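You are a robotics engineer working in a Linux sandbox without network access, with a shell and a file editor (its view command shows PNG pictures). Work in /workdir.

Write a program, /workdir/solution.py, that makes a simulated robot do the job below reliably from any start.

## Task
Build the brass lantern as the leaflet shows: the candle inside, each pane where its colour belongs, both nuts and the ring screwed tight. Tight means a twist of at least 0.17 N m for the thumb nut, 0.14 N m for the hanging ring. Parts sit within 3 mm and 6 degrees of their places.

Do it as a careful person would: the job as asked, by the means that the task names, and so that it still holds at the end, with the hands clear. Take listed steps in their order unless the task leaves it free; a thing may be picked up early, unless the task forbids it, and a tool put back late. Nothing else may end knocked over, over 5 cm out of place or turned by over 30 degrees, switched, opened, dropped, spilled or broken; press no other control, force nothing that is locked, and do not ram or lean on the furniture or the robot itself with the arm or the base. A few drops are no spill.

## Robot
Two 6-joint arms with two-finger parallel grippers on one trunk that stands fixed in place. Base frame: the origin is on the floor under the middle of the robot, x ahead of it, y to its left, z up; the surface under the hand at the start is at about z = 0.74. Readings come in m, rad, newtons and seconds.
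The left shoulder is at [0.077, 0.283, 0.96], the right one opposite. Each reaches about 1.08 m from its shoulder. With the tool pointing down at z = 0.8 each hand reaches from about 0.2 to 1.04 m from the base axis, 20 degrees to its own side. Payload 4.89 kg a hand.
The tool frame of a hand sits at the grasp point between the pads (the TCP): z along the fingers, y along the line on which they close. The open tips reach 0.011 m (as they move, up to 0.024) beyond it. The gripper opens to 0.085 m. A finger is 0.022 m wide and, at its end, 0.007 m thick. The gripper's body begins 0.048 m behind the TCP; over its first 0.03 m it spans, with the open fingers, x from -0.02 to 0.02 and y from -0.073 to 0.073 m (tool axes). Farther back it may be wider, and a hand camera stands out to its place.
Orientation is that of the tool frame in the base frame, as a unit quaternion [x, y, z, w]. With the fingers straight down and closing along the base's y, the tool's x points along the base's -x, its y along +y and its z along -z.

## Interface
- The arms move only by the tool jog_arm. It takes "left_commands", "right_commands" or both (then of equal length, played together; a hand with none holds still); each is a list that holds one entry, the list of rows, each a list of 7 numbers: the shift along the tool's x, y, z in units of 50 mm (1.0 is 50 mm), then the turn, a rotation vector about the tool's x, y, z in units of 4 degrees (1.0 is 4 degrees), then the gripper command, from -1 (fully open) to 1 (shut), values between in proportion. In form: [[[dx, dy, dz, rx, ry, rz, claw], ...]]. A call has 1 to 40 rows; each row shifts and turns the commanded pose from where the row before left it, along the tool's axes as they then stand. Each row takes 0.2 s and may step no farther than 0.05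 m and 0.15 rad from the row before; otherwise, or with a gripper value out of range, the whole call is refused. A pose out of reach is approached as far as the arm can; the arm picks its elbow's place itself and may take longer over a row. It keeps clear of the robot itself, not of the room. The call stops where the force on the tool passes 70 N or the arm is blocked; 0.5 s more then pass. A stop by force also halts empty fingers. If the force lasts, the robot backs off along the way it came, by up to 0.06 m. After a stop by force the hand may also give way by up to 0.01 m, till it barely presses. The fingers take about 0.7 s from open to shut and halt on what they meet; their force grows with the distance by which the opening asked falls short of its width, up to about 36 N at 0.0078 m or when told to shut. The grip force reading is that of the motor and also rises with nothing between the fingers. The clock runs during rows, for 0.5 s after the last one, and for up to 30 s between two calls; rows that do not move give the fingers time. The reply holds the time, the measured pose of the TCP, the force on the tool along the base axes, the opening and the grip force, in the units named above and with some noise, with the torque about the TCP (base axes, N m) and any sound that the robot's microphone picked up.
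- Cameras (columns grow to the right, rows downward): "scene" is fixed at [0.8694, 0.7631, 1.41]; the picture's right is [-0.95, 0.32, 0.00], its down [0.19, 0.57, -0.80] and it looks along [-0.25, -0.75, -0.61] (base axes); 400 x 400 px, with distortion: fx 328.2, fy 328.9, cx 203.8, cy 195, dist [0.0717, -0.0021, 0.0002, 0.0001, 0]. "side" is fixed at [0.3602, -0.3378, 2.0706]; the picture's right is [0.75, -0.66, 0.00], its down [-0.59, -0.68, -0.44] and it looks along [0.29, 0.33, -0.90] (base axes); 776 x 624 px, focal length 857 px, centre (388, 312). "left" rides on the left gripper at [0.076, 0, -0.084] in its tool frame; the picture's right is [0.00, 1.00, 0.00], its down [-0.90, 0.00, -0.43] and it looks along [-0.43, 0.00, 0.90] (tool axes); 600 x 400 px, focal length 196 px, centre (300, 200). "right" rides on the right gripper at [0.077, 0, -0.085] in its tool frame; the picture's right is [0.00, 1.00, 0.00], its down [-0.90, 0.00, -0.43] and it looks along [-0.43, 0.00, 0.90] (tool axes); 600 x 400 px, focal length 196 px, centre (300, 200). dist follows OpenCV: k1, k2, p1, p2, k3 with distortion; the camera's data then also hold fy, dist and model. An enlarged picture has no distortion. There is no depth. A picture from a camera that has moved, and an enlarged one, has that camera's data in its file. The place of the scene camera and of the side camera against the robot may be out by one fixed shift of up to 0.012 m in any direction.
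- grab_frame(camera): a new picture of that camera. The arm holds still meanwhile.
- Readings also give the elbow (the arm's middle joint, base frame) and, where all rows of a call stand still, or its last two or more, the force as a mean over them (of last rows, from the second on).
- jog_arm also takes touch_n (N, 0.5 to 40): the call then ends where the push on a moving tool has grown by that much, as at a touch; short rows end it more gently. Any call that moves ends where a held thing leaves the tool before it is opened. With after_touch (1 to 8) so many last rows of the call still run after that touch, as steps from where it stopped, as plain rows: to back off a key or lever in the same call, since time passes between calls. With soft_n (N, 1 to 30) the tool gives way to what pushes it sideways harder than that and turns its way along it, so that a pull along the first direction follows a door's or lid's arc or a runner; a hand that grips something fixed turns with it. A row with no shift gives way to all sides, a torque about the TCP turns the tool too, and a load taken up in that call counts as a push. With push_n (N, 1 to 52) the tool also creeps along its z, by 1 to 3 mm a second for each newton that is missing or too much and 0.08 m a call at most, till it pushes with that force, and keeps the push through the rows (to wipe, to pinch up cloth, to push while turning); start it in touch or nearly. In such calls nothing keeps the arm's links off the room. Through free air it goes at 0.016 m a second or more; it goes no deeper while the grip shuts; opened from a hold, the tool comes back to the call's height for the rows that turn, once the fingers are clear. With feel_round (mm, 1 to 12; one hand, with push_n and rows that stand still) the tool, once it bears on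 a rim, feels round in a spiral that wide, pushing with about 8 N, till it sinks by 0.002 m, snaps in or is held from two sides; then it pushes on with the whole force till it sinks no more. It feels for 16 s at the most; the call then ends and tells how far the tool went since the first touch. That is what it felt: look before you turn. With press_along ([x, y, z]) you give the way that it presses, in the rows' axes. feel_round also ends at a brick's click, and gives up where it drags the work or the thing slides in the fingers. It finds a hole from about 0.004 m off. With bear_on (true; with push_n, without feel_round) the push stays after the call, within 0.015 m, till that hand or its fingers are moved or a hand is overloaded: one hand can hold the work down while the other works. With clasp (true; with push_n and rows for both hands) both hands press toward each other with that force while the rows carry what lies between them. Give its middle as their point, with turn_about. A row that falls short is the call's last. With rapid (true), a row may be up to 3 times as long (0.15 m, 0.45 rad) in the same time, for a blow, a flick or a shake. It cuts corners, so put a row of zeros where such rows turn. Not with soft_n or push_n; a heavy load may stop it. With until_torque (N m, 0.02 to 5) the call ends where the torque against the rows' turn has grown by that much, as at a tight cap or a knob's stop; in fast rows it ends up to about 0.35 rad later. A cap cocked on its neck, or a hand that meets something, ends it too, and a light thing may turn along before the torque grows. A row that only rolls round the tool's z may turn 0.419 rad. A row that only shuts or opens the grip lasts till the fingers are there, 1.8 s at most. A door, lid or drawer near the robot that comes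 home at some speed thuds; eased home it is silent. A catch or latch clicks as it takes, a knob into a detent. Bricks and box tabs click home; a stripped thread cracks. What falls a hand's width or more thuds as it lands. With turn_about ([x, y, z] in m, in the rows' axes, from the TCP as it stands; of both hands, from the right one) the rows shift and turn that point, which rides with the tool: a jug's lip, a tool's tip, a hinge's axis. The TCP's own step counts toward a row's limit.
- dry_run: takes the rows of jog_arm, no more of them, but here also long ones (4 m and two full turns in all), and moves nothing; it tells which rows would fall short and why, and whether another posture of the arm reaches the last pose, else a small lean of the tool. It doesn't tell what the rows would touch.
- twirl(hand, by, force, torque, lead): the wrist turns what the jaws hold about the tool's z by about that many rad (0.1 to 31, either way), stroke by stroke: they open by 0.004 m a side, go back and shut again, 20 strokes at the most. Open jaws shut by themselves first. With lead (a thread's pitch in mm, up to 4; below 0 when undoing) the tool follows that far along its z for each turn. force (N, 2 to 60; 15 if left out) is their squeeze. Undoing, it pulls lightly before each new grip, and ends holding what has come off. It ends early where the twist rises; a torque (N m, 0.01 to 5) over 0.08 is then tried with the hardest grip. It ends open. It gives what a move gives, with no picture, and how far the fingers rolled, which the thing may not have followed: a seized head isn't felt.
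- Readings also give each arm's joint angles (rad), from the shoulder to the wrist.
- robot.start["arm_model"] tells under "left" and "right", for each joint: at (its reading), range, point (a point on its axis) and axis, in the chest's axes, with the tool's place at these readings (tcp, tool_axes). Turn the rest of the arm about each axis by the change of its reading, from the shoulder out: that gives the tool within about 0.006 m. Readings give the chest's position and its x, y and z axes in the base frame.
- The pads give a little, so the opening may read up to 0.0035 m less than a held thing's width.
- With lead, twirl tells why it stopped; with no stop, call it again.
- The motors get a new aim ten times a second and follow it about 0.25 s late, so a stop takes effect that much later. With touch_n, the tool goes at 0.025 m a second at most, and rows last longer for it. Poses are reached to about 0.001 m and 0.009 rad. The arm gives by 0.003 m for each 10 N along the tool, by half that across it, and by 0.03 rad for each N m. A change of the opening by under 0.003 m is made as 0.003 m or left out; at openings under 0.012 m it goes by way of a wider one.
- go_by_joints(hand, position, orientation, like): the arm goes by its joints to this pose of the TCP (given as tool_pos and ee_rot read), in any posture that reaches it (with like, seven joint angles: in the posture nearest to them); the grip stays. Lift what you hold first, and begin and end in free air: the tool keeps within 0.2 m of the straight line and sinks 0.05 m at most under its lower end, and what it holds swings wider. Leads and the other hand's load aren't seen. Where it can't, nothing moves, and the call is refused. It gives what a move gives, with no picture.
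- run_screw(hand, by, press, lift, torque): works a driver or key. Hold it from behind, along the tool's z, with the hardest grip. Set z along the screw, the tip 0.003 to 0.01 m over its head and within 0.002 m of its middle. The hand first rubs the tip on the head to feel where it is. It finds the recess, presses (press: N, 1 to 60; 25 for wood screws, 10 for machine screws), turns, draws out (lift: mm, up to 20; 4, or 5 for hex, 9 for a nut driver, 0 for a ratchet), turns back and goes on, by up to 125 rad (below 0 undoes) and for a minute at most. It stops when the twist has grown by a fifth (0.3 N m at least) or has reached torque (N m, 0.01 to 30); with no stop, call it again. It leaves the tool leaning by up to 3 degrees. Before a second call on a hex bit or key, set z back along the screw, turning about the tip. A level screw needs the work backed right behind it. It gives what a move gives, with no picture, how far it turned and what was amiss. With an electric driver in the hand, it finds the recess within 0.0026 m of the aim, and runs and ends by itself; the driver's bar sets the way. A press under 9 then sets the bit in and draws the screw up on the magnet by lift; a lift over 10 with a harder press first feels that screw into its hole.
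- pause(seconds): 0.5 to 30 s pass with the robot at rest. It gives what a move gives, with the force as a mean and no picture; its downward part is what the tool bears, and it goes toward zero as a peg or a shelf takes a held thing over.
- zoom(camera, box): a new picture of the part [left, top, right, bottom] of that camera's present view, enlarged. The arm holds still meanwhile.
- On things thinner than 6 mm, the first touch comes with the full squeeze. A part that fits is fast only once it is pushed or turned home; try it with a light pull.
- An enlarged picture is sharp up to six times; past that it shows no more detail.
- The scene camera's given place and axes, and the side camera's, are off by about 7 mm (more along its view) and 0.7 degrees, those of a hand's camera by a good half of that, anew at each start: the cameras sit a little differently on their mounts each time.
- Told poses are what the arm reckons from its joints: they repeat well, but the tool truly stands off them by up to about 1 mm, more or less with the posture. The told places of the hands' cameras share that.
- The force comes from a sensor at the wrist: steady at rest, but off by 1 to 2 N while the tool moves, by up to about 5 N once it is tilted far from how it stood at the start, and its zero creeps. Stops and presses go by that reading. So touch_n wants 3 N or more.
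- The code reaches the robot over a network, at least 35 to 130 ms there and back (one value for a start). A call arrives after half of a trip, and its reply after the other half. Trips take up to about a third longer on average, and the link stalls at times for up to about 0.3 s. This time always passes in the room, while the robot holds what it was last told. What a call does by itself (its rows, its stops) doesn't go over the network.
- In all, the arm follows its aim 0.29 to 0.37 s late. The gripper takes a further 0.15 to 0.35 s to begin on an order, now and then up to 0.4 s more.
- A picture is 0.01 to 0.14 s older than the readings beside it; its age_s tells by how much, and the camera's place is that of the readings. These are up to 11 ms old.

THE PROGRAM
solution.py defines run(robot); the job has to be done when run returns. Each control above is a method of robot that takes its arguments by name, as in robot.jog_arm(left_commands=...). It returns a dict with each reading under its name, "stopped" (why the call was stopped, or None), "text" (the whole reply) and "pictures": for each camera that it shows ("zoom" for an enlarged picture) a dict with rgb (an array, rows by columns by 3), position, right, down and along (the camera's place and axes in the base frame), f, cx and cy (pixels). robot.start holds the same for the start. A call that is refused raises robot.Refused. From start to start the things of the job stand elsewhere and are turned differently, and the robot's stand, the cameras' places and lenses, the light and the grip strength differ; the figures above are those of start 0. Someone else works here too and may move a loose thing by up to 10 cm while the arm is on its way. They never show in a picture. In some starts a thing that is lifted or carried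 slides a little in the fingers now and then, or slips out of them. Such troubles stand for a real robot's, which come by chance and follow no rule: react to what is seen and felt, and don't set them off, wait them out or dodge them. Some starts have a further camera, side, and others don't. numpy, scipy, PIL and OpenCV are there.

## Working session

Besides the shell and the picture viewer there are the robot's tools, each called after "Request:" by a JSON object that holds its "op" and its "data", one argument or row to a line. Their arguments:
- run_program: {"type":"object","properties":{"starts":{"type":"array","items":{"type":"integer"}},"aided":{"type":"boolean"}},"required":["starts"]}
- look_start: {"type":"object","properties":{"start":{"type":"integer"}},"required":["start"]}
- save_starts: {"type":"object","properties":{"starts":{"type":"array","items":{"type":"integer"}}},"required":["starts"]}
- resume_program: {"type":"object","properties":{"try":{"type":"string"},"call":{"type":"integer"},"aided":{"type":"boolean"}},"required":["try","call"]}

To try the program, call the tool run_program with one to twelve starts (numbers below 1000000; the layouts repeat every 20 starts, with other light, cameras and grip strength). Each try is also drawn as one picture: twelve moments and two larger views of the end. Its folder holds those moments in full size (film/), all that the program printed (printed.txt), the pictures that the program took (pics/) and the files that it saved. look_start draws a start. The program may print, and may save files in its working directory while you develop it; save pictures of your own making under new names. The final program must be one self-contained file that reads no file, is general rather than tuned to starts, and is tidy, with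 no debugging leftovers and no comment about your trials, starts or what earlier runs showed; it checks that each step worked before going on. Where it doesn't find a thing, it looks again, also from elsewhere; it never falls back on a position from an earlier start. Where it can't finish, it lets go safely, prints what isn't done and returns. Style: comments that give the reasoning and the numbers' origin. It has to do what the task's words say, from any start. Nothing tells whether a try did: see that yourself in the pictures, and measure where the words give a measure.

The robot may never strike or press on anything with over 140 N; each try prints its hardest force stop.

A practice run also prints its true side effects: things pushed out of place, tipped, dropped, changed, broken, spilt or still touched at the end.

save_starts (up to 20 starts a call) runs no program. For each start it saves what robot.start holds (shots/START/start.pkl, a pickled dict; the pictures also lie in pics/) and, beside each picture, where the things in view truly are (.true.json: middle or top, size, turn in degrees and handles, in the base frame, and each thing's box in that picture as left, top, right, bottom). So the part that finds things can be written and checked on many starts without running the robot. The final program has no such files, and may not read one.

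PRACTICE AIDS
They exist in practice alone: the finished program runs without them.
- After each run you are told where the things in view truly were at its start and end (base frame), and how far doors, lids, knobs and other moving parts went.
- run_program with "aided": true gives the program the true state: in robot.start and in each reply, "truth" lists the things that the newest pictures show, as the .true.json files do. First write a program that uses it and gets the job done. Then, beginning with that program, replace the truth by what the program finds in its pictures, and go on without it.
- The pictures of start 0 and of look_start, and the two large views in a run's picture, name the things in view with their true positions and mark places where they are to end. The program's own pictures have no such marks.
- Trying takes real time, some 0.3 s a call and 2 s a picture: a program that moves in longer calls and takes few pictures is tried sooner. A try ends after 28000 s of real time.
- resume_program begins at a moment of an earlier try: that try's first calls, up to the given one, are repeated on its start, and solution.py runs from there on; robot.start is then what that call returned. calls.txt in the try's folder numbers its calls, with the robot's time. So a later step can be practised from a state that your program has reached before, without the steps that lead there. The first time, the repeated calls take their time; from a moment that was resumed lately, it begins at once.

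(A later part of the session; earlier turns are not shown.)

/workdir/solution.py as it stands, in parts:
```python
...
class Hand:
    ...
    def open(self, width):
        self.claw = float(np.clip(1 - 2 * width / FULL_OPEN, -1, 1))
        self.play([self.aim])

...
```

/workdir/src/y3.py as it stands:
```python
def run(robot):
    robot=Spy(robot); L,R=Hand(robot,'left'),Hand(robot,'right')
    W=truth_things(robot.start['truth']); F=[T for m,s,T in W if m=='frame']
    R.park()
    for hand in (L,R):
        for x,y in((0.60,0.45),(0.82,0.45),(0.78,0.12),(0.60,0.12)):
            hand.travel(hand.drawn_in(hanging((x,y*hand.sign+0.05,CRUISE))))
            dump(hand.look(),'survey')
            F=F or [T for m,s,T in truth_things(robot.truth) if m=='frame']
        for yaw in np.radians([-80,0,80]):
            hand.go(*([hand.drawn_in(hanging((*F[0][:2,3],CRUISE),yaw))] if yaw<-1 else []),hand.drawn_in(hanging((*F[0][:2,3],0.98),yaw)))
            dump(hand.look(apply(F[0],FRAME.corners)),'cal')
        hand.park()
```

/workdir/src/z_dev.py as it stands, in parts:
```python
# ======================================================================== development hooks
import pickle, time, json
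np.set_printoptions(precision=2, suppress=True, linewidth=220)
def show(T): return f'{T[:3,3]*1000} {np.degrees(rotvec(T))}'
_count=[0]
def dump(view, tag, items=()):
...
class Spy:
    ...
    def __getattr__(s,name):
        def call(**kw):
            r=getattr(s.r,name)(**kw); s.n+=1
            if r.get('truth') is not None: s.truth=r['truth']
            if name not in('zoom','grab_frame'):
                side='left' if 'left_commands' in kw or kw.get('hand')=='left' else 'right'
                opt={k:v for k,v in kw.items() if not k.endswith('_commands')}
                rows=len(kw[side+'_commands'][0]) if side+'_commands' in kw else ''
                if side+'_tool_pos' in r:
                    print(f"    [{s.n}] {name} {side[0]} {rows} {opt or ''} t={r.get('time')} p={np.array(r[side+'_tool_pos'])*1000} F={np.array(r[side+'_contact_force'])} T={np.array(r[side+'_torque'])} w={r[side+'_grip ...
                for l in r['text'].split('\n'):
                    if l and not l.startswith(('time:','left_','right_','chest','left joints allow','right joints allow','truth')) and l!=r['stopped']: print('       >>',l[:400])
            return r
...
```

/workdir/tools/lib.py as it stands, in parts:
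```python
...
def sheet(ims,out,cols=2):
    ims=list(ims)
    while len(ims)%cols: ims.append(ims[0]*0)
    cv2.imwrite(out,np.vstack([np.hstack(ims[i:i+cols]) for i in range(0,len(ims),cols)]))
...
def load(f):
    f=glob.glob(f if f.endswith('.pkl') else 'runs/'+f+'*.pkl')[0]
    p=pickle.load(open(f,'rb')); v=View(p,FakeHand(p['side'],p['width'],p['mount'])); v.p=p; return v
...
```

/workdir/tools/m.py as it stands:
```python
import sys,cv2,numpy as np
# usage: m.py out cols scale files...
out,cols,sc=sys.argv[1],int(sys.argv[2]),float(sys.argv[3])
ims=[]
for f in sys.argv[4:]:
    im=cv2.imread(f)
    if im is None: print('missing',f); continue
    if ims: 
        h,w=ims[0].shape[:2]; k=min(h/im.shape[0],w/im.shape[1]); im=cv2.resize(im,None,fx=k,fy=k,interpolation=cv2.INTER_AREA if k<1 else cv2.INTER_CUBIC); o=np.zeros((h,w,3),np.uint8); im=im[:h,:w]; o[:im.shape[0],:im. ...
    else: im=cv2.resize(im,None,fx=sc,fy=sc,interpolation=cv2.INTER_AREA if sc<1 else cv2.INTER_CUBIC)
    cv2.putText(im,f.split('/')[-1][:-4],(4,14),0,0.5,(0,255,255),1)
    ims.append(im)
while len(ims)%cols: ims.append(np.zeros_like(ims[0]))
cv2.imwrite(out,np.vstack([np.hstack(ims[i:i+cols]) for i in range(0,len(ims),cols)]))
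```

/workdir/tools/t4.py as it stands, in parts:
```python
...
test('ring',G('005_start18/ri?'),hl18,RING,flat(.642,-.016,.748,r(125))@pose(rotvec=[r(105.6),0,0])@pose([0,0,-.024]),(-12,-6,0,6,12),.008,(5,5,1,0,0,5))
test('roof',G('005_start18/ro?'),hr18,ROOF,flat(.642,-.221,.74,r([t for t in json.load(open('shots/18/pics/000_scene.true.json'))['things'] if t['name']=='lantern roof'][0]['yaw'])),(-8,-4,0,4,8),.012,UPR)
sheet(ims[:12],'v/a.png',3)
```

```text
truly, at the start (base frame, m): lantern frame middle [0.626, 0.16, 0.814], turned -87.0 degrees; green pane middle [0.79, 0.502, 0.802], turned -85.0 degrees; red pane middle [0.797, 0.427, 0.802], turned -85.0 degrees; blue pane middle [0.804, 0.352, 0.802], turned -85.0 degrees; red pane middle [0.763, -0.081, 0.802], turned -95.0 degrees; blue pane middle [0.757, -0.155, 0.802], turned -95.0 degrees; green pane middle [0.751, -0.23, 0.802], turned -95.0 degrees; pillar candle middle [0.524, 0.315, 0.776], turned 77.0 degrees; lantern roof middle [0.608, -0.139, 0.781], turned 65.0 degrees; thumb nut middle [0.822, 0.246, 0.755], turned -174.0 degrees; thumb nut middle [0.778, 0.61, 0.755], turned 23.0 degrees; hanging ring middle [0.828, 0.148, 0.748], turned 133.0 degrees; pane rack middle [0.797, 0.427, 0.753], turned -85.0 degrees; pane rack middle [0.757, -0.155, 0.753], turned -95.0 degrees
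truly, at the end (base frame, m): lantern frame middle [0.626, 0.16, 0.814], turned -87.0 degrees; green pane middle [0.79, 0.502, 0.802], turned -85.0 degrees; red pane middle [0.797, 0.427, 0.802], turned -85.0 degrees; blue pane middle [0.804, 0.352, 0.802], turned -85.0 degrees; red pane middle [0.763, -0.081, 0.802], turned -95.0 degrees; blue pane middle [0.757, -0.155, 0.802], turned -95.0 degrees; green pane middle [0.751, -0.23, 0.802], turned -95.0 degrees; pillar candle middle [0.524, 0.315, 0.776], turned 77.0 degrees; lantern roof middle [0.608, -0.139, 0.781], turned 65.0 degrees; thumb nut middle [0.822, 0.246, 0.755], turned -174.0 degrees; thumb nut middle [0.778, 0.61, 0.755], turned 23.0 degrees; hanging ring middle [0.828, 0.148, 0.748], turned 133.0 degrees
    [1] jog_arm r 11  t=2.9 p=[ 449.6 -520.  1059.5] F=[0.  0.2 0.2] T=[-0.02  0.01  0.  ] w=85.1 ff=0.1 q7=-0.592
    [2] jog_arm l 5  t=4.6 p=[ 599.6  499.5 1060. ] F=[ 0.   0.6 -0.5] T=[-0.05 -0.02  0.02] w=85.1 ff=0.1 q7=-0.394
    [4] jog_arm l 8  t=6.9 p=[ 820.1  500.  1059.9] F=[-0.2  0.3  0.5] T=[ 0.   -0.05  0.02] w=85.1 ff=0.1 q7=-0.281
    [6] jog_arm l 10  t=9.7 p=[ 779.6  169.9 1059.5] F=[0.4 0.1 0.3] T=[-0.01  0.04  0.01] w=85.1 ff=0.0 q7=0.157
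    [8] jog_arm l 7  t=11.8 p=[ 600.4  170.9 1059.1] F=[-0.1  0.1  0.3] T=[-0.02 -0.04  0.02] w=85.1 ff=0.1 q7=0.206
    [10] jog_arm l 14  t=15.4 p=[627.  160.3 979.3] F=[-0.4 -0.4  0.7] T=[ 0.07 -0.08  0.01] w=85.1 ff=0.0 q7=-1.185
    [12] jog_arm l 12  t=18.5 p=[627.  160.3 979.5] F=[0.1 0.  0.4] T=[0.02 0.02 0.02] w=85.1 ff=0.0 q7=0.213
    [14] jog_arm l 12  t=21.6 p=[626.7 160.5 979.3] F=[ 0.1 -0.1  0.2] T=[ 0.03 -0.03  0.  ] w=85.1 ff=0.0 q7=1.611
    [16] jog_arm l 15  t=25.4 p=[ 451.   520.5 1058.7] F=[-0.2 -0.6  0.2] T=[ 0.09 -0.05  0.01] w=85.1 ff=0.1 q7=-0.592
    [17] jog_arm r 7  t=27.5 p=[ 599.7 -399.4 1059.8] F=[-0.2 -0.1 -0.1] T=[ 0.01 -0.05  0.02] w=85.1 ff=0.0 q7=-0.213
    [19] jog_arm r 7  t=29.6 p=[ 820.7 -400.3 1059.7] F=[ 0.  -0.1 -0.3] T=[ 0.02 -0.01  0.  ] w=85.1 ff=0.1 q7=-0.152
    [21] jog_arm r 10  t=32.4 p=[ 780.5  -70.6 1060. ] F=[-0.3 -0.1  0.4] T=[ 0.01 -0.06  0.  ] w=85.1 ff=0.1 q7=0.284
    [23] jog_arm r 6  t=34.3 p=[ 600.4  -70.8 1060. ] F=[-0.2  0.2  0.3] T=[-0.02 -0.03  0.01] w=85.1 ff=0.0 q7=0.365
    [25] jog_arm r 14  t=37.9 p=[626.5 159.3 980.2] F=[-0.2  0.   0.5] T=[ 0.   -0.03  0.01] w=85.1 ff=0.0 q7=2.032
    [27] jog_arm r 12  t=41.0 p=[626.2 159.4 980.3] F=[-0.4 -0.1  0.8] T=[ 0.03 -0.07  0.  ] w=85.1 ff=0.1 q7=0.627
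    [29] jog_arm r 12  t=44.1 p=[626.6 159.3 980.3] F=[-0.2  0.1  0.1] T=[-0.02 -0.03  0.  ] w=85.1 ff=0.0 q7=-0.764
    [31] jog_arm r 19  t=48.7 p=[ 450.5 -520.  1060.6] F=[-0.5  0.4  0. ] T=[-0.07 -0.07  0.  ] w=85.1 ff=0.0 q7=-0.59

start 30: the program ran to its end; ended at 50 s after 31 calls; force stops 0; side effects: none; picture: runs/010_start30/film.png
truly, at the start (base frame, m): lantern frame middle [0.798, 0.062, 0.814], turned 8.0 degrees; green pane middle [0.733, 0.351, 0.802], turned -82.0 degrees; red pane middle [0.744, 0.277, 0.802], turned -82.0 degrees; blue pane middle [0.754, 0.203, 0.802], turned -82.0 degrees; red pane middle [0.86, -0.124, 0.802], turned -101.0 degrees; blue pane middle [0.845, -0.197, 0.802], turned -101.0 degrees; green pane middle [0.831, -0.271, 0.802], turned -101.0 degrees; pillar candle middle [0.601, -0.019, 0.776], turned -1.0 degrees; lantern roof middle [0.613, -0.334, 0.781], turned 97.0 degrees; thumb nut middle [0.66, -0.08, 0.755], turned 164.0 degrees; thumb nut middle [0.56, 0.135, 0.755], turned 137.0 degrees; hanging ring middle [0.734, -0.081, 0.748], turned -157.0 degrees; pane rack middle [0.744, 0.277, 0.753], turned -82.0 degrees; pane rack middle [0.845, -0.197, 0.753], turned -101.0 degrees
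truly, at the end (base frame, m): lantern frame middle [0.798, 0.062, 0.814], turned 8.0 degrees; green pane middle [0.733, 0.351, 0.802], turned -82.0 degrees; red pane middle [0.744, 0.277, 0.802], turned -82.0 degrees; blue pane middle [0.754, 0.203, 0.802], turned -82.0 degrees; red pane middle [0.86, -0.124, 0.802], turned -101.0 degrees; blue pane middle [0.845, -0.197, 0.802], turned -101.0 degrees; green pane middle [0.831, -0.271, 0.802], turned -101.0 degrees; pillar candle middle [0.601, -0.019, 0.776], turned -1.0 degrees; lantern roof middle [0.613, -0.334, 0.781], turned 97.0 degrees; thumb nut middle [0.66, -0.08, 0.755], turned 164.0 degrees; thumb nut middle [0.56, 0.135, 0.755], turned 137.0 degrees; hanging ring middle [0.734, -0.081, 0.748], turned -157.0 degrees
    [1] jog_arm r 11  t=2.9 p=[ 450.  -520.  1059.6] F=[0.2 0.3 0.4] T=[-0.04  0.04  0.  ] w=85.0 ff=0.1 q7=-0.59
    [2] jog_arm l 9  t=5.4 p=[ 599.9  500.5 1060.1] F=[ 0.1 -0.1  0.4] T=[0.02 0.   0.  ] w=85.0 ff=0.0 q7=-0.398
    [4] jog_arm l 7  t=7.6 p=[ 819.6  499.6 1059.7] F=[ 0.5 -0.3 -0.1] T=[0.03 0.06 0.  ] w=85.0 ff=0.0 q7=-0.283
    [6] jog_arm l 10  t=10.4 p=[ 780.4  169.7 1060.1] F=[-0.4 -0.1  0.3] T=[ 0.01 -0.06  0.  ] w=85.0 ff=0.0 q7=0.155
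    [8] jog_arm l 6  t=12.4 p=[ 600.4  168.6 1059.7] F=[ 0.4 -0.1  0.1] T=[0.03 0.06 0.  ] w=85.0 ff=0.1 q7=0.216
    [10] jog_arm l 15  t=16.3 p=[797.8  60.7 979.7] F=[ 0.1 -0.3  0.6] T=[0.04 0.02 0.01] w=85.0 ff=0.0 q7=-1.108
    [12] jog_arm l 12  t=19.4 p=[798.7  60.5 979.7] F=[ 0.7 -0.1 -0.2] T=[0.01 0.11 0.01] w=85.0 ff=0.0 q7=0.288
    [14] jog_arm l 12  t=22.6 p=[798.5  60.8 979.7] F=[-0.1  0.   0.1] T=[ 0.01 -0.01  0.01] w=85.0 ff=0.1 q7=1.686
    [16] jog_arm l 17  t=26.8 p=[ 448.6  518.4 1058.2] F=[ 0.5 -0.5  0. ] T=[0.07 0.07 0.  ] w=85.0 ff=0.1 q7=-0.595
    [17] jog_arm r 7  t=28.9 p=[ 599.1 -400.1 1059.6] F=[-0.2 -0.3  0.2] T=[ 0.05 -0.02  0.  ] w=85.0 ff=0.0 q7=-0.213
    [19] jog_arm r 8  t=31.3 p=[ 819.7 -399.7 1059.7] F=[-0.2  0.   0.3] T=[0.01 0.   0.01] w=85.0 ff=0.0 q7=-0.15
    [21] jog_arm r 10  t=34.1 p=[ 779.9  -70.1 1060.1] F=[-0.3 -0.3 -0.1] T=[ 0.06 -0.04  0.01] w=85.0 ff=0.2 q7=0.284
    [23] jog_arm r 6  t=36.1 p=[ 600.   -70.4 1059.1] F=[ 0.2 -0.1  0. ] T=[ 0.02  0.04 -0.01] w=85.0 ff=0.0 q7=0.365
    [25] jog_arm r 14  t=39.7 p=[785.5  53.7 979.7] F=[-0.3  0.   0.3] T=[ 0.   -0.05  0.01] w=85.0 ff=0.0 q7=1.822
    [27] jog_arm r 12  t=42.8 p=[785.5  53.6 979.8] F=[-0.6  0.2 -0.1] T=[-0.02 -0.06  0.  ] w=85.0 ff=0.1 q7=0.421
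    [29] jog_arm r 12  t=46.0 p=[785.6  53.7 980.2] F=[0.1 0.1 0.3] T=[-0.01  0.03 -0.01] w=85.0 ff=0.0 q7=-0.969
    [31] jog_arm r 18  t=50.4 p=[ 449.7 -519.9 1058.5] F=[ 0.3  0.5 -0.2] T=[-0.07  0.08  0.  ] w=85.0 ff=0.1 q7=-0.595

start 31: the program ran to its end; ended at 51 s after 31 calls; force stops 0; side effects: none; picture: runs/010_start31/film.png
truly, at the start (base frame, m): lantern frame middle [0.756, 0.108, 0.814], turned -130.0 degrees; green pane middle [0.894, 0.468, 0.802], turned -101.0 degrees; red pane middle [0.879, 0.395, 0.802], turned -101.0 degrees; blue pane middle [0.864, 0.321, 0.802], turned -101.0 degrees; red pane middle [0.901, -0.087, 0.802], turned -111.0 degrees; blue pane middle [0.874, -0.157, 0.802], turned -111.0 degrees; green pane middle [0.846, -0.227, 0.802], turned -111.0 degrees; pillar candle middle [0.591, 0.077, 0.776], turned 111.0 degrees; lantern roof middle [0.698, -0.165, 0.781], turned 76.0 degrees; thumb nut middle [0.906, 0.054, 0.755], turned -121.0 degrees; thumb nut middle [0.604, 0.231, 0.755], turned -22.0 degrees; hanging ring middle [0.704, 0.305, 0.748], turned 153.0 degrees; pane rack middle [0.879, 0.395, 0.753], turned -101.0 degrees; pane rack middle [0.874, -0.157, 0.753], turned -111.0 degrees
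truly, at the end (base frame, m): lantern frame middle [0.756, 0.108, 0.814], turned -130.0 degrees; green pane middle [0.894, 0.468, 0.802], turned -101.0 degrees; red pane middle [0.879, 0.395, 0.802], turned -101.0 degrees; blue pane middle [0.864, 0.321, 0.802], turned -101.0 degrees; red pane middle [0.901, -0.087, 0.802], turned -111.0 degrees; blue pane middle [0.874, -0.157, 0.802], turned -111.0 degrees; green pane middle [0.846, -0.227, 0.802], turned -111.0 degrees; pillar candle middle [0.591, 0.077, 0.776], turned 111.0 degrees; lantern roof middle [0.698, -0.165, 0.781], turned 76.0 degrees; thumb nut middle [0.906, 0.054, 0.755], turned -121.0 degrees; thumb nut middle [0.604, 0.231, 0.755], turned -22.0 degrees; hanging ring middle [0.704, 0.305, 0.748], turned 153.0 degrees
    [1] jog_arm r 10  t=2.8 p=[ 449.9 -519.6 1059.4] F=[ 0.   0.4 -0.1] T=[-0.04  0.01 -0.01] w=85.1 ff=0.0 q7=-0.588
    [2] jog_arm l 6  t=4.8 p=[ 599.6  499.6 1059.8] F=[-0.1 -0.7 -1. ] T=[ 0.09 -0.01  0.  ] w=85.1 ff=0.1 q7=-0.394
    [4] jog_arm l 8  t=7.3 p=[ 819.8  499.8 1059.8] F=[0.1 0.4 0. ] T=[-0.06  0.02  0.  ] w=85.1 ff=0.0 q7=-0.281
    [6] jog_arm l 10  t=10.2 p=[ 779.7  169.5 1059.7] F=[ 0.  -0.2 -0.1] T=[0.03 0.   0.  ] w=85.1 ff=0.0 q7=0.157
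    [8] jog_arm l 7  t=12.4 p=[ 599.8  170.1 1059.8] F=[ 0.2 -0.8 -0.1] T=[0.12 0.02 0.01] w=85.1 ff=0.1 q7=0.206
    [10] jog_arm l 14  t=16.1 p=[756.4 108.  979.8] F=[ 0.3 -0.1  0.4] T=[0.02 0.03 0.03] w=85.1 ff=0.1 q7=-1.15
    [12] jog_arm l 12  t=19.4 p=[756.4 108.  979.4] F=[-0.2 -0.3 -0.3] T=[ 0.03 -0.02  0.01] w=85.1 ff=0.1 q7=0.244
    [14] jog_arm l 12  t=22.7 p=[756.4 108.1 979.7] F=[-0.2 -0.1 -0.2] T=[ 0.   -0.02  0.  ] w=85.1 ff=0.0 q7=1.635
    [16] jog_arm l 16  t=26.8 p=[ 449.5  519.7 1059.3] F=[ 0.  -0.7 -0.6] T=[ 0.1  -0.01  0.01] w=85.1 ff=0.0 q7=-0.585
    [17] jog_arm r 7  t=28.9 p=[ 600.2 -399.6 1059.6] F=[-0.4  0.3 -0.2] T=[-0.03 -0.07  0.  ] w=85.1 ff=0.1 q7=-0.213
    [19] jog_arm r 8  t=31.4 p=[ 820.  -400.2 1059.7] F=[-0.4  0.1 -0.7] T=[-0.01 -0.07  0.  ] w=85.1 ff=0.1 q7=-0.15
    [21] jog_arm r 10  t=34.3 p=[ 779.8  -70.1 1061.4] F=[-0.3  0.1 -0.1] T=[ 0.   -0.05  0.01] w=85.1 ff=0.1 q7=0.283
    [23] jog_arm r 6  t=36.4 p=[ 600.   -70.8 1060.6] F=[-0.1  0.3 -0.4] T=[-0.03 -0.01  0.  ] w=85.1 ff=0.0 q7=0.365
    [25] jog_arm r 14  t=40.0 p=[750.7 103.7 980.5] F=[-0.3 -0.3 -0.2] T=[ 0.04 -0.05  0.  ] w=85.1 ff=0.0 q7=1.89
    [27] jog_arm r 12  t=43.3 p=[750.9 103.7 980.5] F=[-0.2 -0.1 -0.2] T=[ 0.02 -0.02  0.  ] w=85.1 ff=0.0 q7=0.492
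    [29] jog_arm r 12  t=46.6 p=[751.2 103.7 981. ] F=[-0.3  0.4 -0.1] T=[-0.04 -0.05  0.  ] w=85.1 ff=0.0 q7=-0.899
    [31] jog_arm r 18  t=51.1 p=[ 449.6 -520.5 1057.4] F=[-0.2  0.5 -0.4] T=[-0.06 -0.02 -0.01] w=85.1 ff=0.0 q7=-0.597
```

```bash
cd /workdir; ls runs; ls -la --time-style=full-iso runs/010_start2[0-9]/printed.txt
```

```text
002_start18
003_start18
004_start10
005_start18
005_start6
006_start8
007_start12
007_start13
007_start15
008_start1
008_start12
008_start13
008_start15
009_start12
010_start20
010_start21
010_start22
010_start23
010_start24
010_start25
010_start26
010_start27
010_start28
010_start29
010_start30
010_start31
-rw-r--r-- 1 agent agent 1968 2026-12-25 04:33:42.561419268 +0000 runs/010_start20/printed.txt
-rw-r--r-- 1 agent agent 1984 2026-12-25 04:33:41.024741326 +0000 runs/010_start21/printed.txt
-rw-r--r-- 1 agent agent 1982 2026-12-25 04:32:42.580739190 +0000 runs/010_start22/printed.txt
-rw-r--r-- 1 agent agent 1978 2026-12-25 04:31:48.688737221 +0000 runs/010_start23/printed.txt
-rw-r--r-- 1 agent agent 1956 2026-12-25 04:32:47.084739355 +0000 runs/010_start24/printed.txt
-rw-r--r-- 1 agent agent 1966 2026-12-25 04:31:51.712737331 +0000 runs/010_start25/printed.txt
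-rw-r--r-- 1 agent agent 1989 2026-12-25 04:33:38.348747489 +0000 runs/010_start26/printed.txt
-rw-r--r-- 1 agent agent 1970 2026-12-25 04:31:54.341435208 +0000 runs/010_start27/printed.txt
-rw-r--r-- 1 agent agent 1969 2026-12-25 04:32:48.724739415 +0000 runs/010_start28/printed.txt
-rw-r--r-- 1 agent agent 1986 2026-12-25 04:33:36.100741146 +0000 runs/010_start29/printed.txt
```

```bash
cd /workdir; python3 - <<'E'
s=open('src/z_dev.py').read()
s=s.replace("import pickle, time, json\n","import pickle, time, json\n_log=open('log.txt','w',buffering=1)\ndef log(*a): print(*a,file=_log)\n")
s=s.replace('print(f"    [{s.n}]','log(f"    [{s.n}]').replace("print('       >>'","log('       >>'")
open('src/z_dev.py','w').write(s)
E
cat src/[a-d]_*.py src/z_dev.py src/y3.py > solution.py; grep -n "print" solution.py
```

```text
584:def log(*a): print(*a,file=_log)
585:np.set_printoptions(precision=2, suppress=True, linewidth=220)
```

Request:
{"op": "run_program", "data": {
  "starts": [32,33,34,35,36,37,38,39],
  "aided": true
}}

```text
start 32: the program ran to its end; ended at 51 s after 31 calls; force stops 0; side effects: none; picture: runs/011_start32/film.png
truly, at the start (base frame, m): lantern frame middle [0.691, 0.047, 0.814], turned -88.0 degrees; green pane middle [0.793, 0.399, 0.802], turned -99.0 degrees; red pane middle [0.782, 0.325, 0.802], turned -99.0 degrees; blue pane middle [0.77, 0.251, 0.802], turned -99.0 degrees; red pane middle [0.693, -0.187, 0.802], turned -79.0 degrees; blue pane middle [0.707, -0.261, 0.802], turned -79.0 degrees; green pane middle [0.721, -0.335, 0.802], turned -79.0 degrees; pillar candle middle [0.568, 0.022, 0.776], turned 98.0 degrees; lantern roof middle [0.565, -0.214, 0.781], turned 94.0 degrees; thumb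 nut middle [0.68, 0.331, 0.755], turned -100.0 degrees; thumb nut middle [0.572, 0.144, 0.755], turned 101.0 degrees; hanging ring middle [0.738, -0.096, 0.748], turned 114.0 degrees; pane rack middle [0.782, 0.325, 0.753], turned -99.0 degrees; pane rack middle [0.707, -0.261, 0.753], turned -79.0 degrees
truly, at the end (base frame, m): lantern frame middle [0.691, 0.047, 0.814], turned -88.0 degrees; green pane middle [0.793, 0.399, 0.802], turned -99.0 degrees; red pane middle [0.782, 0.325, 0.802], turned -99.0 degrees; blue pane middle [0.77, 0.251, 0.802], turned -99.0 degrees; red pane middle [0.693, -0.187, 0.802], turned -79.0 degrees; blue pane middle [0.707, -0.261, 0.802], turned -79.0 degrees; green pane middle [0.721, -0.335, 0.802], turned -79.0 degrees; pillar candle middle [0.568, 0.022, 0.776], turned 98.0 degrees; lantern roof middle [0.565, -0.214, 0.781], turned 94.0 degrees; thumb nut middle [0.68, 0.331, 0.755], turned -100.0 degrees; thumb nut middle [0.572, 0.144, 0.755], turned 101.0 degrees; hanging ring middle [0.738, -0.096, 0.748], turned 114.0 degrees

start 33: the program ran to its end; ended at 49 s after 31 calls; force stops 0; side effects: none; picture: runs/011_start33/film.png
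truly, at the start (base frame, m): lantern frame middle [0.61, 0.029, 0.814], turned 18.0 degrees; green pane middle [0.634, 0.333, 0.802], turned -91.0 degrees; red pane middle [0.633, 0.258, 0.802], turned -91.0 degrees; blue pane middle [0.632, 0.183, 0.802], turned -91.0 degrees; red pane middle [0.708, -0.149, 0.802], turned -87.0 degrees; blue pane middle [0.712, -0.224, 0.802], turned -87.0 degrees; green pane middle [0.716, -0.299, 0.802], turned -87.0 degrees; pillar candle middle [0.538, 0.22, 0.776], turned 96.0 degrees; lantern roof middle [0.506, -0.388, 0.781], turned 37.0 degrees; thumb nut middle [0.503, 0.294, 0.755], turned -167.0 degrees; thumb nut middle [0.807, 0.267, 0.755], turned 87.0 degrees; hanging ring middle [0.446, -0.003, 0.748], turned 37.0 degrees; pane rack middle [0.633, 0.258, 0.753], turned -91.0 degrees; pane rack middle [0.712, -0.224, 0.753], turned -87.0 degrees; leaflet middle [0.9, -0.038, 0.873], turned -80.0 degrees
truly, at the end (base frame, m): lantern frame middle [0.61, 0.029, 0.814], turned 18.0 degrees; green pane middle [0.634, 0.333, 0.802], turned -91.0 degrees; red pane middle [0.633, 0.258, 0.802], turned -91.0 degrees; blue pane middle [0.632, 0.183, 0.802], turned -91.0 degrees; red pane middle [0.708, -0.149, 0.802], turned -87.0 degrees; blue pane middle [0.712, -0.224, 0.802], turned -87.0 degrees; green pane middle [0.716, -0.299, 0.802], turned -87.0 degrees; pillar candle middle [0.538, 0.22, 0.776], turned 96.0 degrees; lantern roof middle [0.506, -0.388, 0.781], turned 37.0 degrees; thumb nut middle [0.503, 0.294, 0.755], turned -167.0 degrees; thumb nut middle [0.807, 0.267, 0.755], turned 87.0 degrees; hanging ring middle [0.446, -0.003, 0.748], turned 37.0 degrees; pane rack middle [0.633, 0.258,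 0.753], turned -91.0 degrees

start 34: the program ran to its end; ended at 49 s after 31 calls; force stops 0; side effects: none; picture: runs/011_start34/film.png
truly, at the start (base frame, m): lantern frame middle [0.514, 0.117, 0.814], turned -171.0 degrees; green pane middle [0.716, 0.39, 0.802], turned -74.0 degrees; red pane middle [0.738, 0.318, 0.802], turned -74.0 degrees; blue pane middle [0.759, 0.246, 0.802], turned -74.0 degrees; red pane middle [0.724, -0.023, 0.802], turned -78.0 degrees; blue pane middle [0.74, -0.097, 0.802], turned -78.0 degrees; green pane middle [0.756, -0.17, 0.802], turned -78.0 degrees; pillar candle middle [0.632, 0.239, 0.776], turned 122.0 degrees; lantern roof middle [0.685, -0.394, 0.781], turned 56.0 degrees; thumb nut middle [0.562, 0.237, 0.755], turned -98.0 degrees; thumb nut middle [0.604, 0.302, 0.755], turned -3.0 degrees; hanging ring middle [0.546, -0.026, 0.748], turned -97.0 degrees; pane rack middle [0.738, 0.318, 0.753], turned -74.0 degrees; pane rack middle [0.74, -0.097, 0.753], turned -78.0 degrees
truly, at the end (base frame, m): lantern frame middle [0.514, 0.117, 0.814], turned -171.0 degrees; green pane middle [0.716, 0.39, 0.802], turned -74.0 degrees; red pane middle [0.738, 0.318, 0.802], turned -74.0 degrees; blue pane middle [0.759, 0.246, 0.802], turned -74.0 degrees; red pane middle [0.724, -0.023, 0.802], turned -78.0 degrees; blue pane middle [0.74, -0.097, 0.802], turned -78.0 degrees; green pane middle [0.756, -0.17, 0.802], turned -78.0 degrees; pillar candle middle [0.632, 0.239, 0.776], turned 122.0 degrees; lantern roof middle [0.685, -0.394, 0.781], turned 56.0 degrees; thumb nut middle [0.562, 0.237, 0.755], turned -98.0 degrees; thumb nut middle [0.604, 0.302, 0.755], turned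 -3.0 degrees; hanging ring middle [0.546, -0.026, 0.748], turned -97.0 degrees

start 35: the program ran to its end; ended at 52 s after 31 calls; force stops 0; side effects: none; picture: runs/011_start35/film.png
truly, at the start (base frame, m): lantern frame middle [0.593, 0.124, 0.814], turned -85.0 degrees; green pane middle [0.739, 0.393, 0.802], turned -94.0 degrees; red pane middle [0.734, 0.319, 0.802], turned -94.0 degrees; blue pane middle [0.728, 0.244, 0.802], turned -94.0 degrees; red pane middle [0.734, -0.075, 0.802], turned -78.0 degrees; blue pane middle [0.749, -0.149, 0.802], turned -78.0 degrees; green pane middle [0.765, -0.222, 0.802], turned -78.0 degrees; pillar candle middle [0.767, 0.069, 0.776], turned 164.0 degrees; lantern roof middle [0.561, -0.276, 0.781], turned 173.0 degrees; thumb nut middle [0.611, 0.305, 0.755], turned 51.0 degrees; thumb nut middle [0.595, 0.252, 0.755], turned 99.0 degrees; hanging ring middle [0.587, -0.041, 0.748], turned -43.0 degrees; pane rack middle [0.749, -0.149, 0.753], turned -78.0 degrees; pane rack middle [0.734, 0.319, 0.753], turned -94.0 degrees
truly, at the end (base frame, m): lantern frame middle [0.593, 0.124, 0.814], turned -85.0 degrees; green pane middle [0.739, 0.393, 0.802], turned -94.0 degrees; red pane middle [0.734, 0.319, 0.802], turned -94.0 degrees; blue pane middle [0.728, 0.244, 0.802], turned -94.0 degrees; red pane middle [0.734, -0.075, 0.802], turned -78.0 degrees; blue pane middle [0.749, -0.149, 0.802], turned -78.0 degrees; green pane middle [0.765, -0.222, 0.802], turned -78.0 degrees; pillar candle middle [0.767, 0.069, 0.776], turned 164.0 degrees; lantern roof middle [0.561, -0.276, 0.781], turned 173.0 degrees; thumb nut middle [0.611, 0.305, 0.755], turned 51.0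 degrees; thumb nut middle [0.595, 0.252, 0.755], turned 99.0 degrees; hanging ring middle [0.587, -0.041, 0.748], turned -43.0 degrees

start 36: the program ran to its end; ended at 49 s after 31 calls; force stops 0; side effects: none; picture: runs/011_start36/film.png
truly, at the start (base frame, m): lantern frame middle [0.777, 0.049, 0.814], turned -180.0 degrees; green pane middle [0.869, 0.32, 0.802], turned -95.0 degrees; red pane middle [0.862, 0.245, 0.802], turned -95.0 degrees; blue pane middle [0.855, 0.171, 0.802], turned -95.0 degrees; red pane middle [0.858, -0.212, 0.802], turned -106.0 degrees; blue pane middle [0.838, -0.284, 0.802], turned -106.0 degrees; green pane middle [0.817, -0.356, 0.802], turned -106.0 degrees; pillar candle middle [0.636, 0.142, 0.776], turned 12.0 degrees; lantern roof middle [0.667, -0.368, 0.781], turned -97.0 degrees; thumb nut middle [0.714, -0.108, 0.755], turned 88.0 degrees; thumb nut middle [0.621, 0.2, 0.755], turned -120.0 degrees; hanging ring middle [0.867, -0.117, 0.748], turned -144.0 degrees; pane rack middle [0.838, -0.284, 0.753], turned -106.0 degrees; pane rack middle [0.862, 0.245, 0.753], turned -95.0 degrees
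truly, at the end (base frame, m): lantern frame middle [0.777, 0.049, 0.814], turned -180.0 degrees; green pane middle [0.869, 0.32, 0.802], turned -95.0 degrees; red pane middle [0.862, 0.245, 0.802], turned -95.0 degrees; blue pane middle [0.855, 0.171, 0.802], turned -95.0 degrees; red pane middle [0.858, -0.212, 0.802], turned -106.0 degrees; blue pane middle [0.838, -0.284, 0.802], turned -106.0 degrees; green pane middle [0.817, -0.356, 0.802], turned -106.0 degrees; pillar candle middle [0.636, 0.142, 0.776], turned 12.0 degrees; lantern roof middle [0.667, -0.368, 0.781], turned -97.0 degrees; thumb nut middle [0.714, -0.108, 0.755], turned 88.0 degrees; thumb nut middle [0.621, 0.2, 0.755], turned -120.0 degrees; hanging ring middle [0.867, -0.117, 0.748], turned -144.0 degrees

start 37: the program ran to its end; ended at 50 s after 31 calls; force stops 0; side effects: none; picture: runs/011_start37/film.png
truly, at the start (base frame, m): lantern frame middle [0.706, 0.015, 0.814], turned 120.0 degrees; green pane middle [0.778, 0.329, 0.802], turned -122.0 degrees; red pane middle [0.738, 0.265, 0.802], turned -122.0 degrees; blue pane middle [0.698, 0.202, 0.802], turned -122.0 degrees; red pane middle [0.815, -0.204, 0.802], turned -101.0 degrees; blue pane middle [0.8, -0.277, 0.802], turned -101.0 degrees; green pane middle [0.786, -0.351, 0.802], turned -101.0 degrees; pillar candle middle [0.884, 0.167, 0.776], turned 105.0 degrees; lantern roof middle [0.623, -0.396, 0.781], turned -24.0 degrees; thumb nut middle [0.567, -0.018, 0.755], turned -36.0 degrees; thumb nut middle [0.884, 0.062, 0.755], turned -149.0 degrees; hanging ring middle [0.896, -0.005, 0.748], turned -177.0 degrees; pane rack middle [0.8, -0.277, 0.753], turned -101.0 degrees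; pane rack middle [0.738, 0.265, 0.753], turned -122.0 degrees
truly, at the end (base frame, m): lantern frame middle [0.706, 0.015, 0.814], turned 120.0 degrees; green pane middle [0.778, 0.329, 0.802], turned -122.0 degrees; red pane middle [0.738, 0.265, 0.802], turned -122.0 degrees; blue pane middle [0.698, 0.202, 0.802], turned -122.0 degrees; red pane middle [0.815, -0.204, 0.802], turned -101.0 degrees; blue pane middle [0.8, -0.277, 0.802], turned -101.0 degrees; green pane middle [0.786, -0.351, 0.802], turned -101.0 degrees; pillar candle middle [0.884, 0.167, 0.776], turned 105.0 degrees; lantern roof middle [0.623, -0.396, 0.781], turned -24.0 degrees; thumb nut middle [0.567, -0.018, 0.755], turned -36.0 degrees; thumb nut middle [0.884, 0.062, 0.755], turned -149.0 degrees; hanging ring middle [0.896, -0.005, 0.748], turned -177.0 degrees

start 38: the program ran to its end; ended at 53 s after 31 calls; force stops 0; side effects: none; picture: runs/011_start38/film.png
truly, at the start (base frame, m): lantern frame middle [0.798, 0.045, 0.814], turned 178.0 degrees; green pane middle [0.829, 0.338, 0.802], turned -80.0 degrees; red pane middle [0.842, 0.264, 0.802], turned -80.0 degrees; blue pane middle [0.855, 0.191, 0.802], turned -80.0 degrees; red pane middle [0.824, -0.15, 0.802], turned -88.0 degrees; blue pane middle [0.828, -0.225, 0.802], turned -88.0 degrees; green pane middle [0.831, -0.3, 0.802], turned -88.0 degrees; pillar candle middle [0.722, 0.275, 0.776], turned -7.0 degrees; lantern roof middle [0.635, -0.216, 0.781], turned 41.0 degrees; thumb nut middle [0.696, 0.221, 0.755], turned 54.0 degrees; thumb nut middle [0.583, 0.432, 0.755], turned -8.0 degrees; hanging ring middle [0.642, -0.016, 0.748], turned 125.0 degrees; pane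 rack middle [0.828, -0.225, 0.753], turned -88.0 degrees; pane rack middle [0.842, 0.264, 0.753], turned -80.0 degrees
truly, at the end (base frame, m): lantern frame middle [0.798, 0.045, 0.814], turned 178.0 degrees; green pane middle [0.829, 0.338, 0.802], turned -80.0 degrees; red pane middle [0.842, 0.264, 0.802], turned -80.0 degrees; blue pane middle [0.855, 0.191, 0.802], turned -80.0 degrees; red pane middle [0.824, -0.15, 0.802], turned -88.0 degrees; blue pane middle [0.828, -0.225, 0.802], turned -88.0 degrees; green pane middle [0.831, -0.3, 0.802], turned -88.0 degrees; pillar candle middle [0.722, 0.275, 0.776], turned -7.0 degrees; lantern roof middle [0.635, -0.216, 0.781], turned 41.0 degrees; thumb nut middle [0.696, 0.221, 0.755], turned 54.0 degrees; thumb nut middle [0.583, 0.432, 0.755], turned -8.0 degrees; hanging ring middle [0.642, -0.016, 0.748], turned 125.0 degrees

start 39: the program ran to its end; ended at 51 s after 31 calls; force stops 0; side effects: none; picture: runs/011_start39/film.png
truly, at the start (base frame, m): lantern frame middle [0.553, 0.074, 0.814], turned 175.0 degrees; green pane middle [0.646, 0.385, 0.802], turned -68.0 degrees; red pane middle [0.674, 0.315, 0.802], turned -68.0 degrees; blue pane middle [0.701, 0.245, 0.802], turned -68.0 degrees; red pane middle [0.675, -0.164, 0.802], turned -108.0 degrees; blue pane middle [0.651, -0.235, 0.802], turned -108.0 degrees; green pane middle [0.628, -0.306, 0.802], turned -108.0 degrees; pillar candle middle [0.51, 0.235, 0.776], turned -86.0 degrees; lantern roof middle [0.47, -0.205, 0.781], turned 173.0 degrees; thumb nut middle [0.526, 0.426, 0.755], turned 34.0 degrees; thumb nut middle [0.457, 0.189, 0.755], turned 111.0 degrees; hanging ring middle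 [0.459, -0.085, 0.748], turned -89.0 degrees; pane rack middle [0.651, -0.235, 0.753], turned -108.0 degrees; pane rack middle [0.674, 0.315, 0.753], turned -68.0 degrees
truly, at the end (base frame, m): lantern frame middle [0.553, 0.074, 0.814], turned 175.0 degrees; green pane middle [0.646, 0.385, 0.802], turned -68.0 degrees; red pane middle [0.674, 0.315, 0.802], turned -68.0 degrees; blue pane middle [0.701, 0.245, 0.802], turned -68.0 degrees; red pane middle [0.675, -0.164, 0.802], turned -108.0 degrees; blue pane middle [0.651, -0.235, 0.802], turned -108.0 degrees; green pane middle [0.628, -0.306, 0.802], turned -108.0 degrees; pillar candle middle [0.51, 0.235, 0.776], turned -86.0 degrees; lantern roof middle [0.47, -0.205, 0.781], turned 173.0 degrees; thumb nut middle [0.526, 0.426, 0.755], turned 34.0 degrees; thumb nut middle [0.457, 0.189, 0.755], turned 111.0 degrees; hanging ring middle [0.459, -0.085, 0.748], turned -89.0 degrees; pane rack middle [0.674, 0.315, 0.753], turned -68.0 degrees
```

```bash
cd /workdir; python3 tools/m.py v/a.png 3 0.72 runs/010_start24/*survey.jpg runs/010_start24/005_cal.jpg; cat > /tmp/t.py <<'E'
exec(open('/workdir/tools/lib.py').read())
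ims=[]
for s in range(20):
    f=glob.glob(f'shots/{s}/pics/000_side.png')
    if not f: continue
    t=json.load(open(f[0].replace('.png','.true.json')))['things']
    im=cv2.imread(f[0]); g=cv2.cvtColor(im,cv2.COLOR_BGR2HSV); m=((g[...,1]<40)&(g[...,2]>170)).astype('u1'); m=cv2.morphologyEx(m,cv2.MORPH_OPEN,np.ones((13,13)))
    ys,xs=np.nonzero(m); cx,cy=int(np.median(xs)),int(np.median(ys)); p=cv2.copyMakeBorder(im,200,200,200,200,cv2.BORDER_CONSTANT)
    ims.append(p[cy+50:cy+350,cx+40:cx+360]); print(s,end=' ')
sheet(ims,'v/b.png',4)
E
python3 /tmp/t.py
```

```text
0 1 2 3 4 5 6 7 8 9 10 11 12 13 14 15 16 17 18 19 
```

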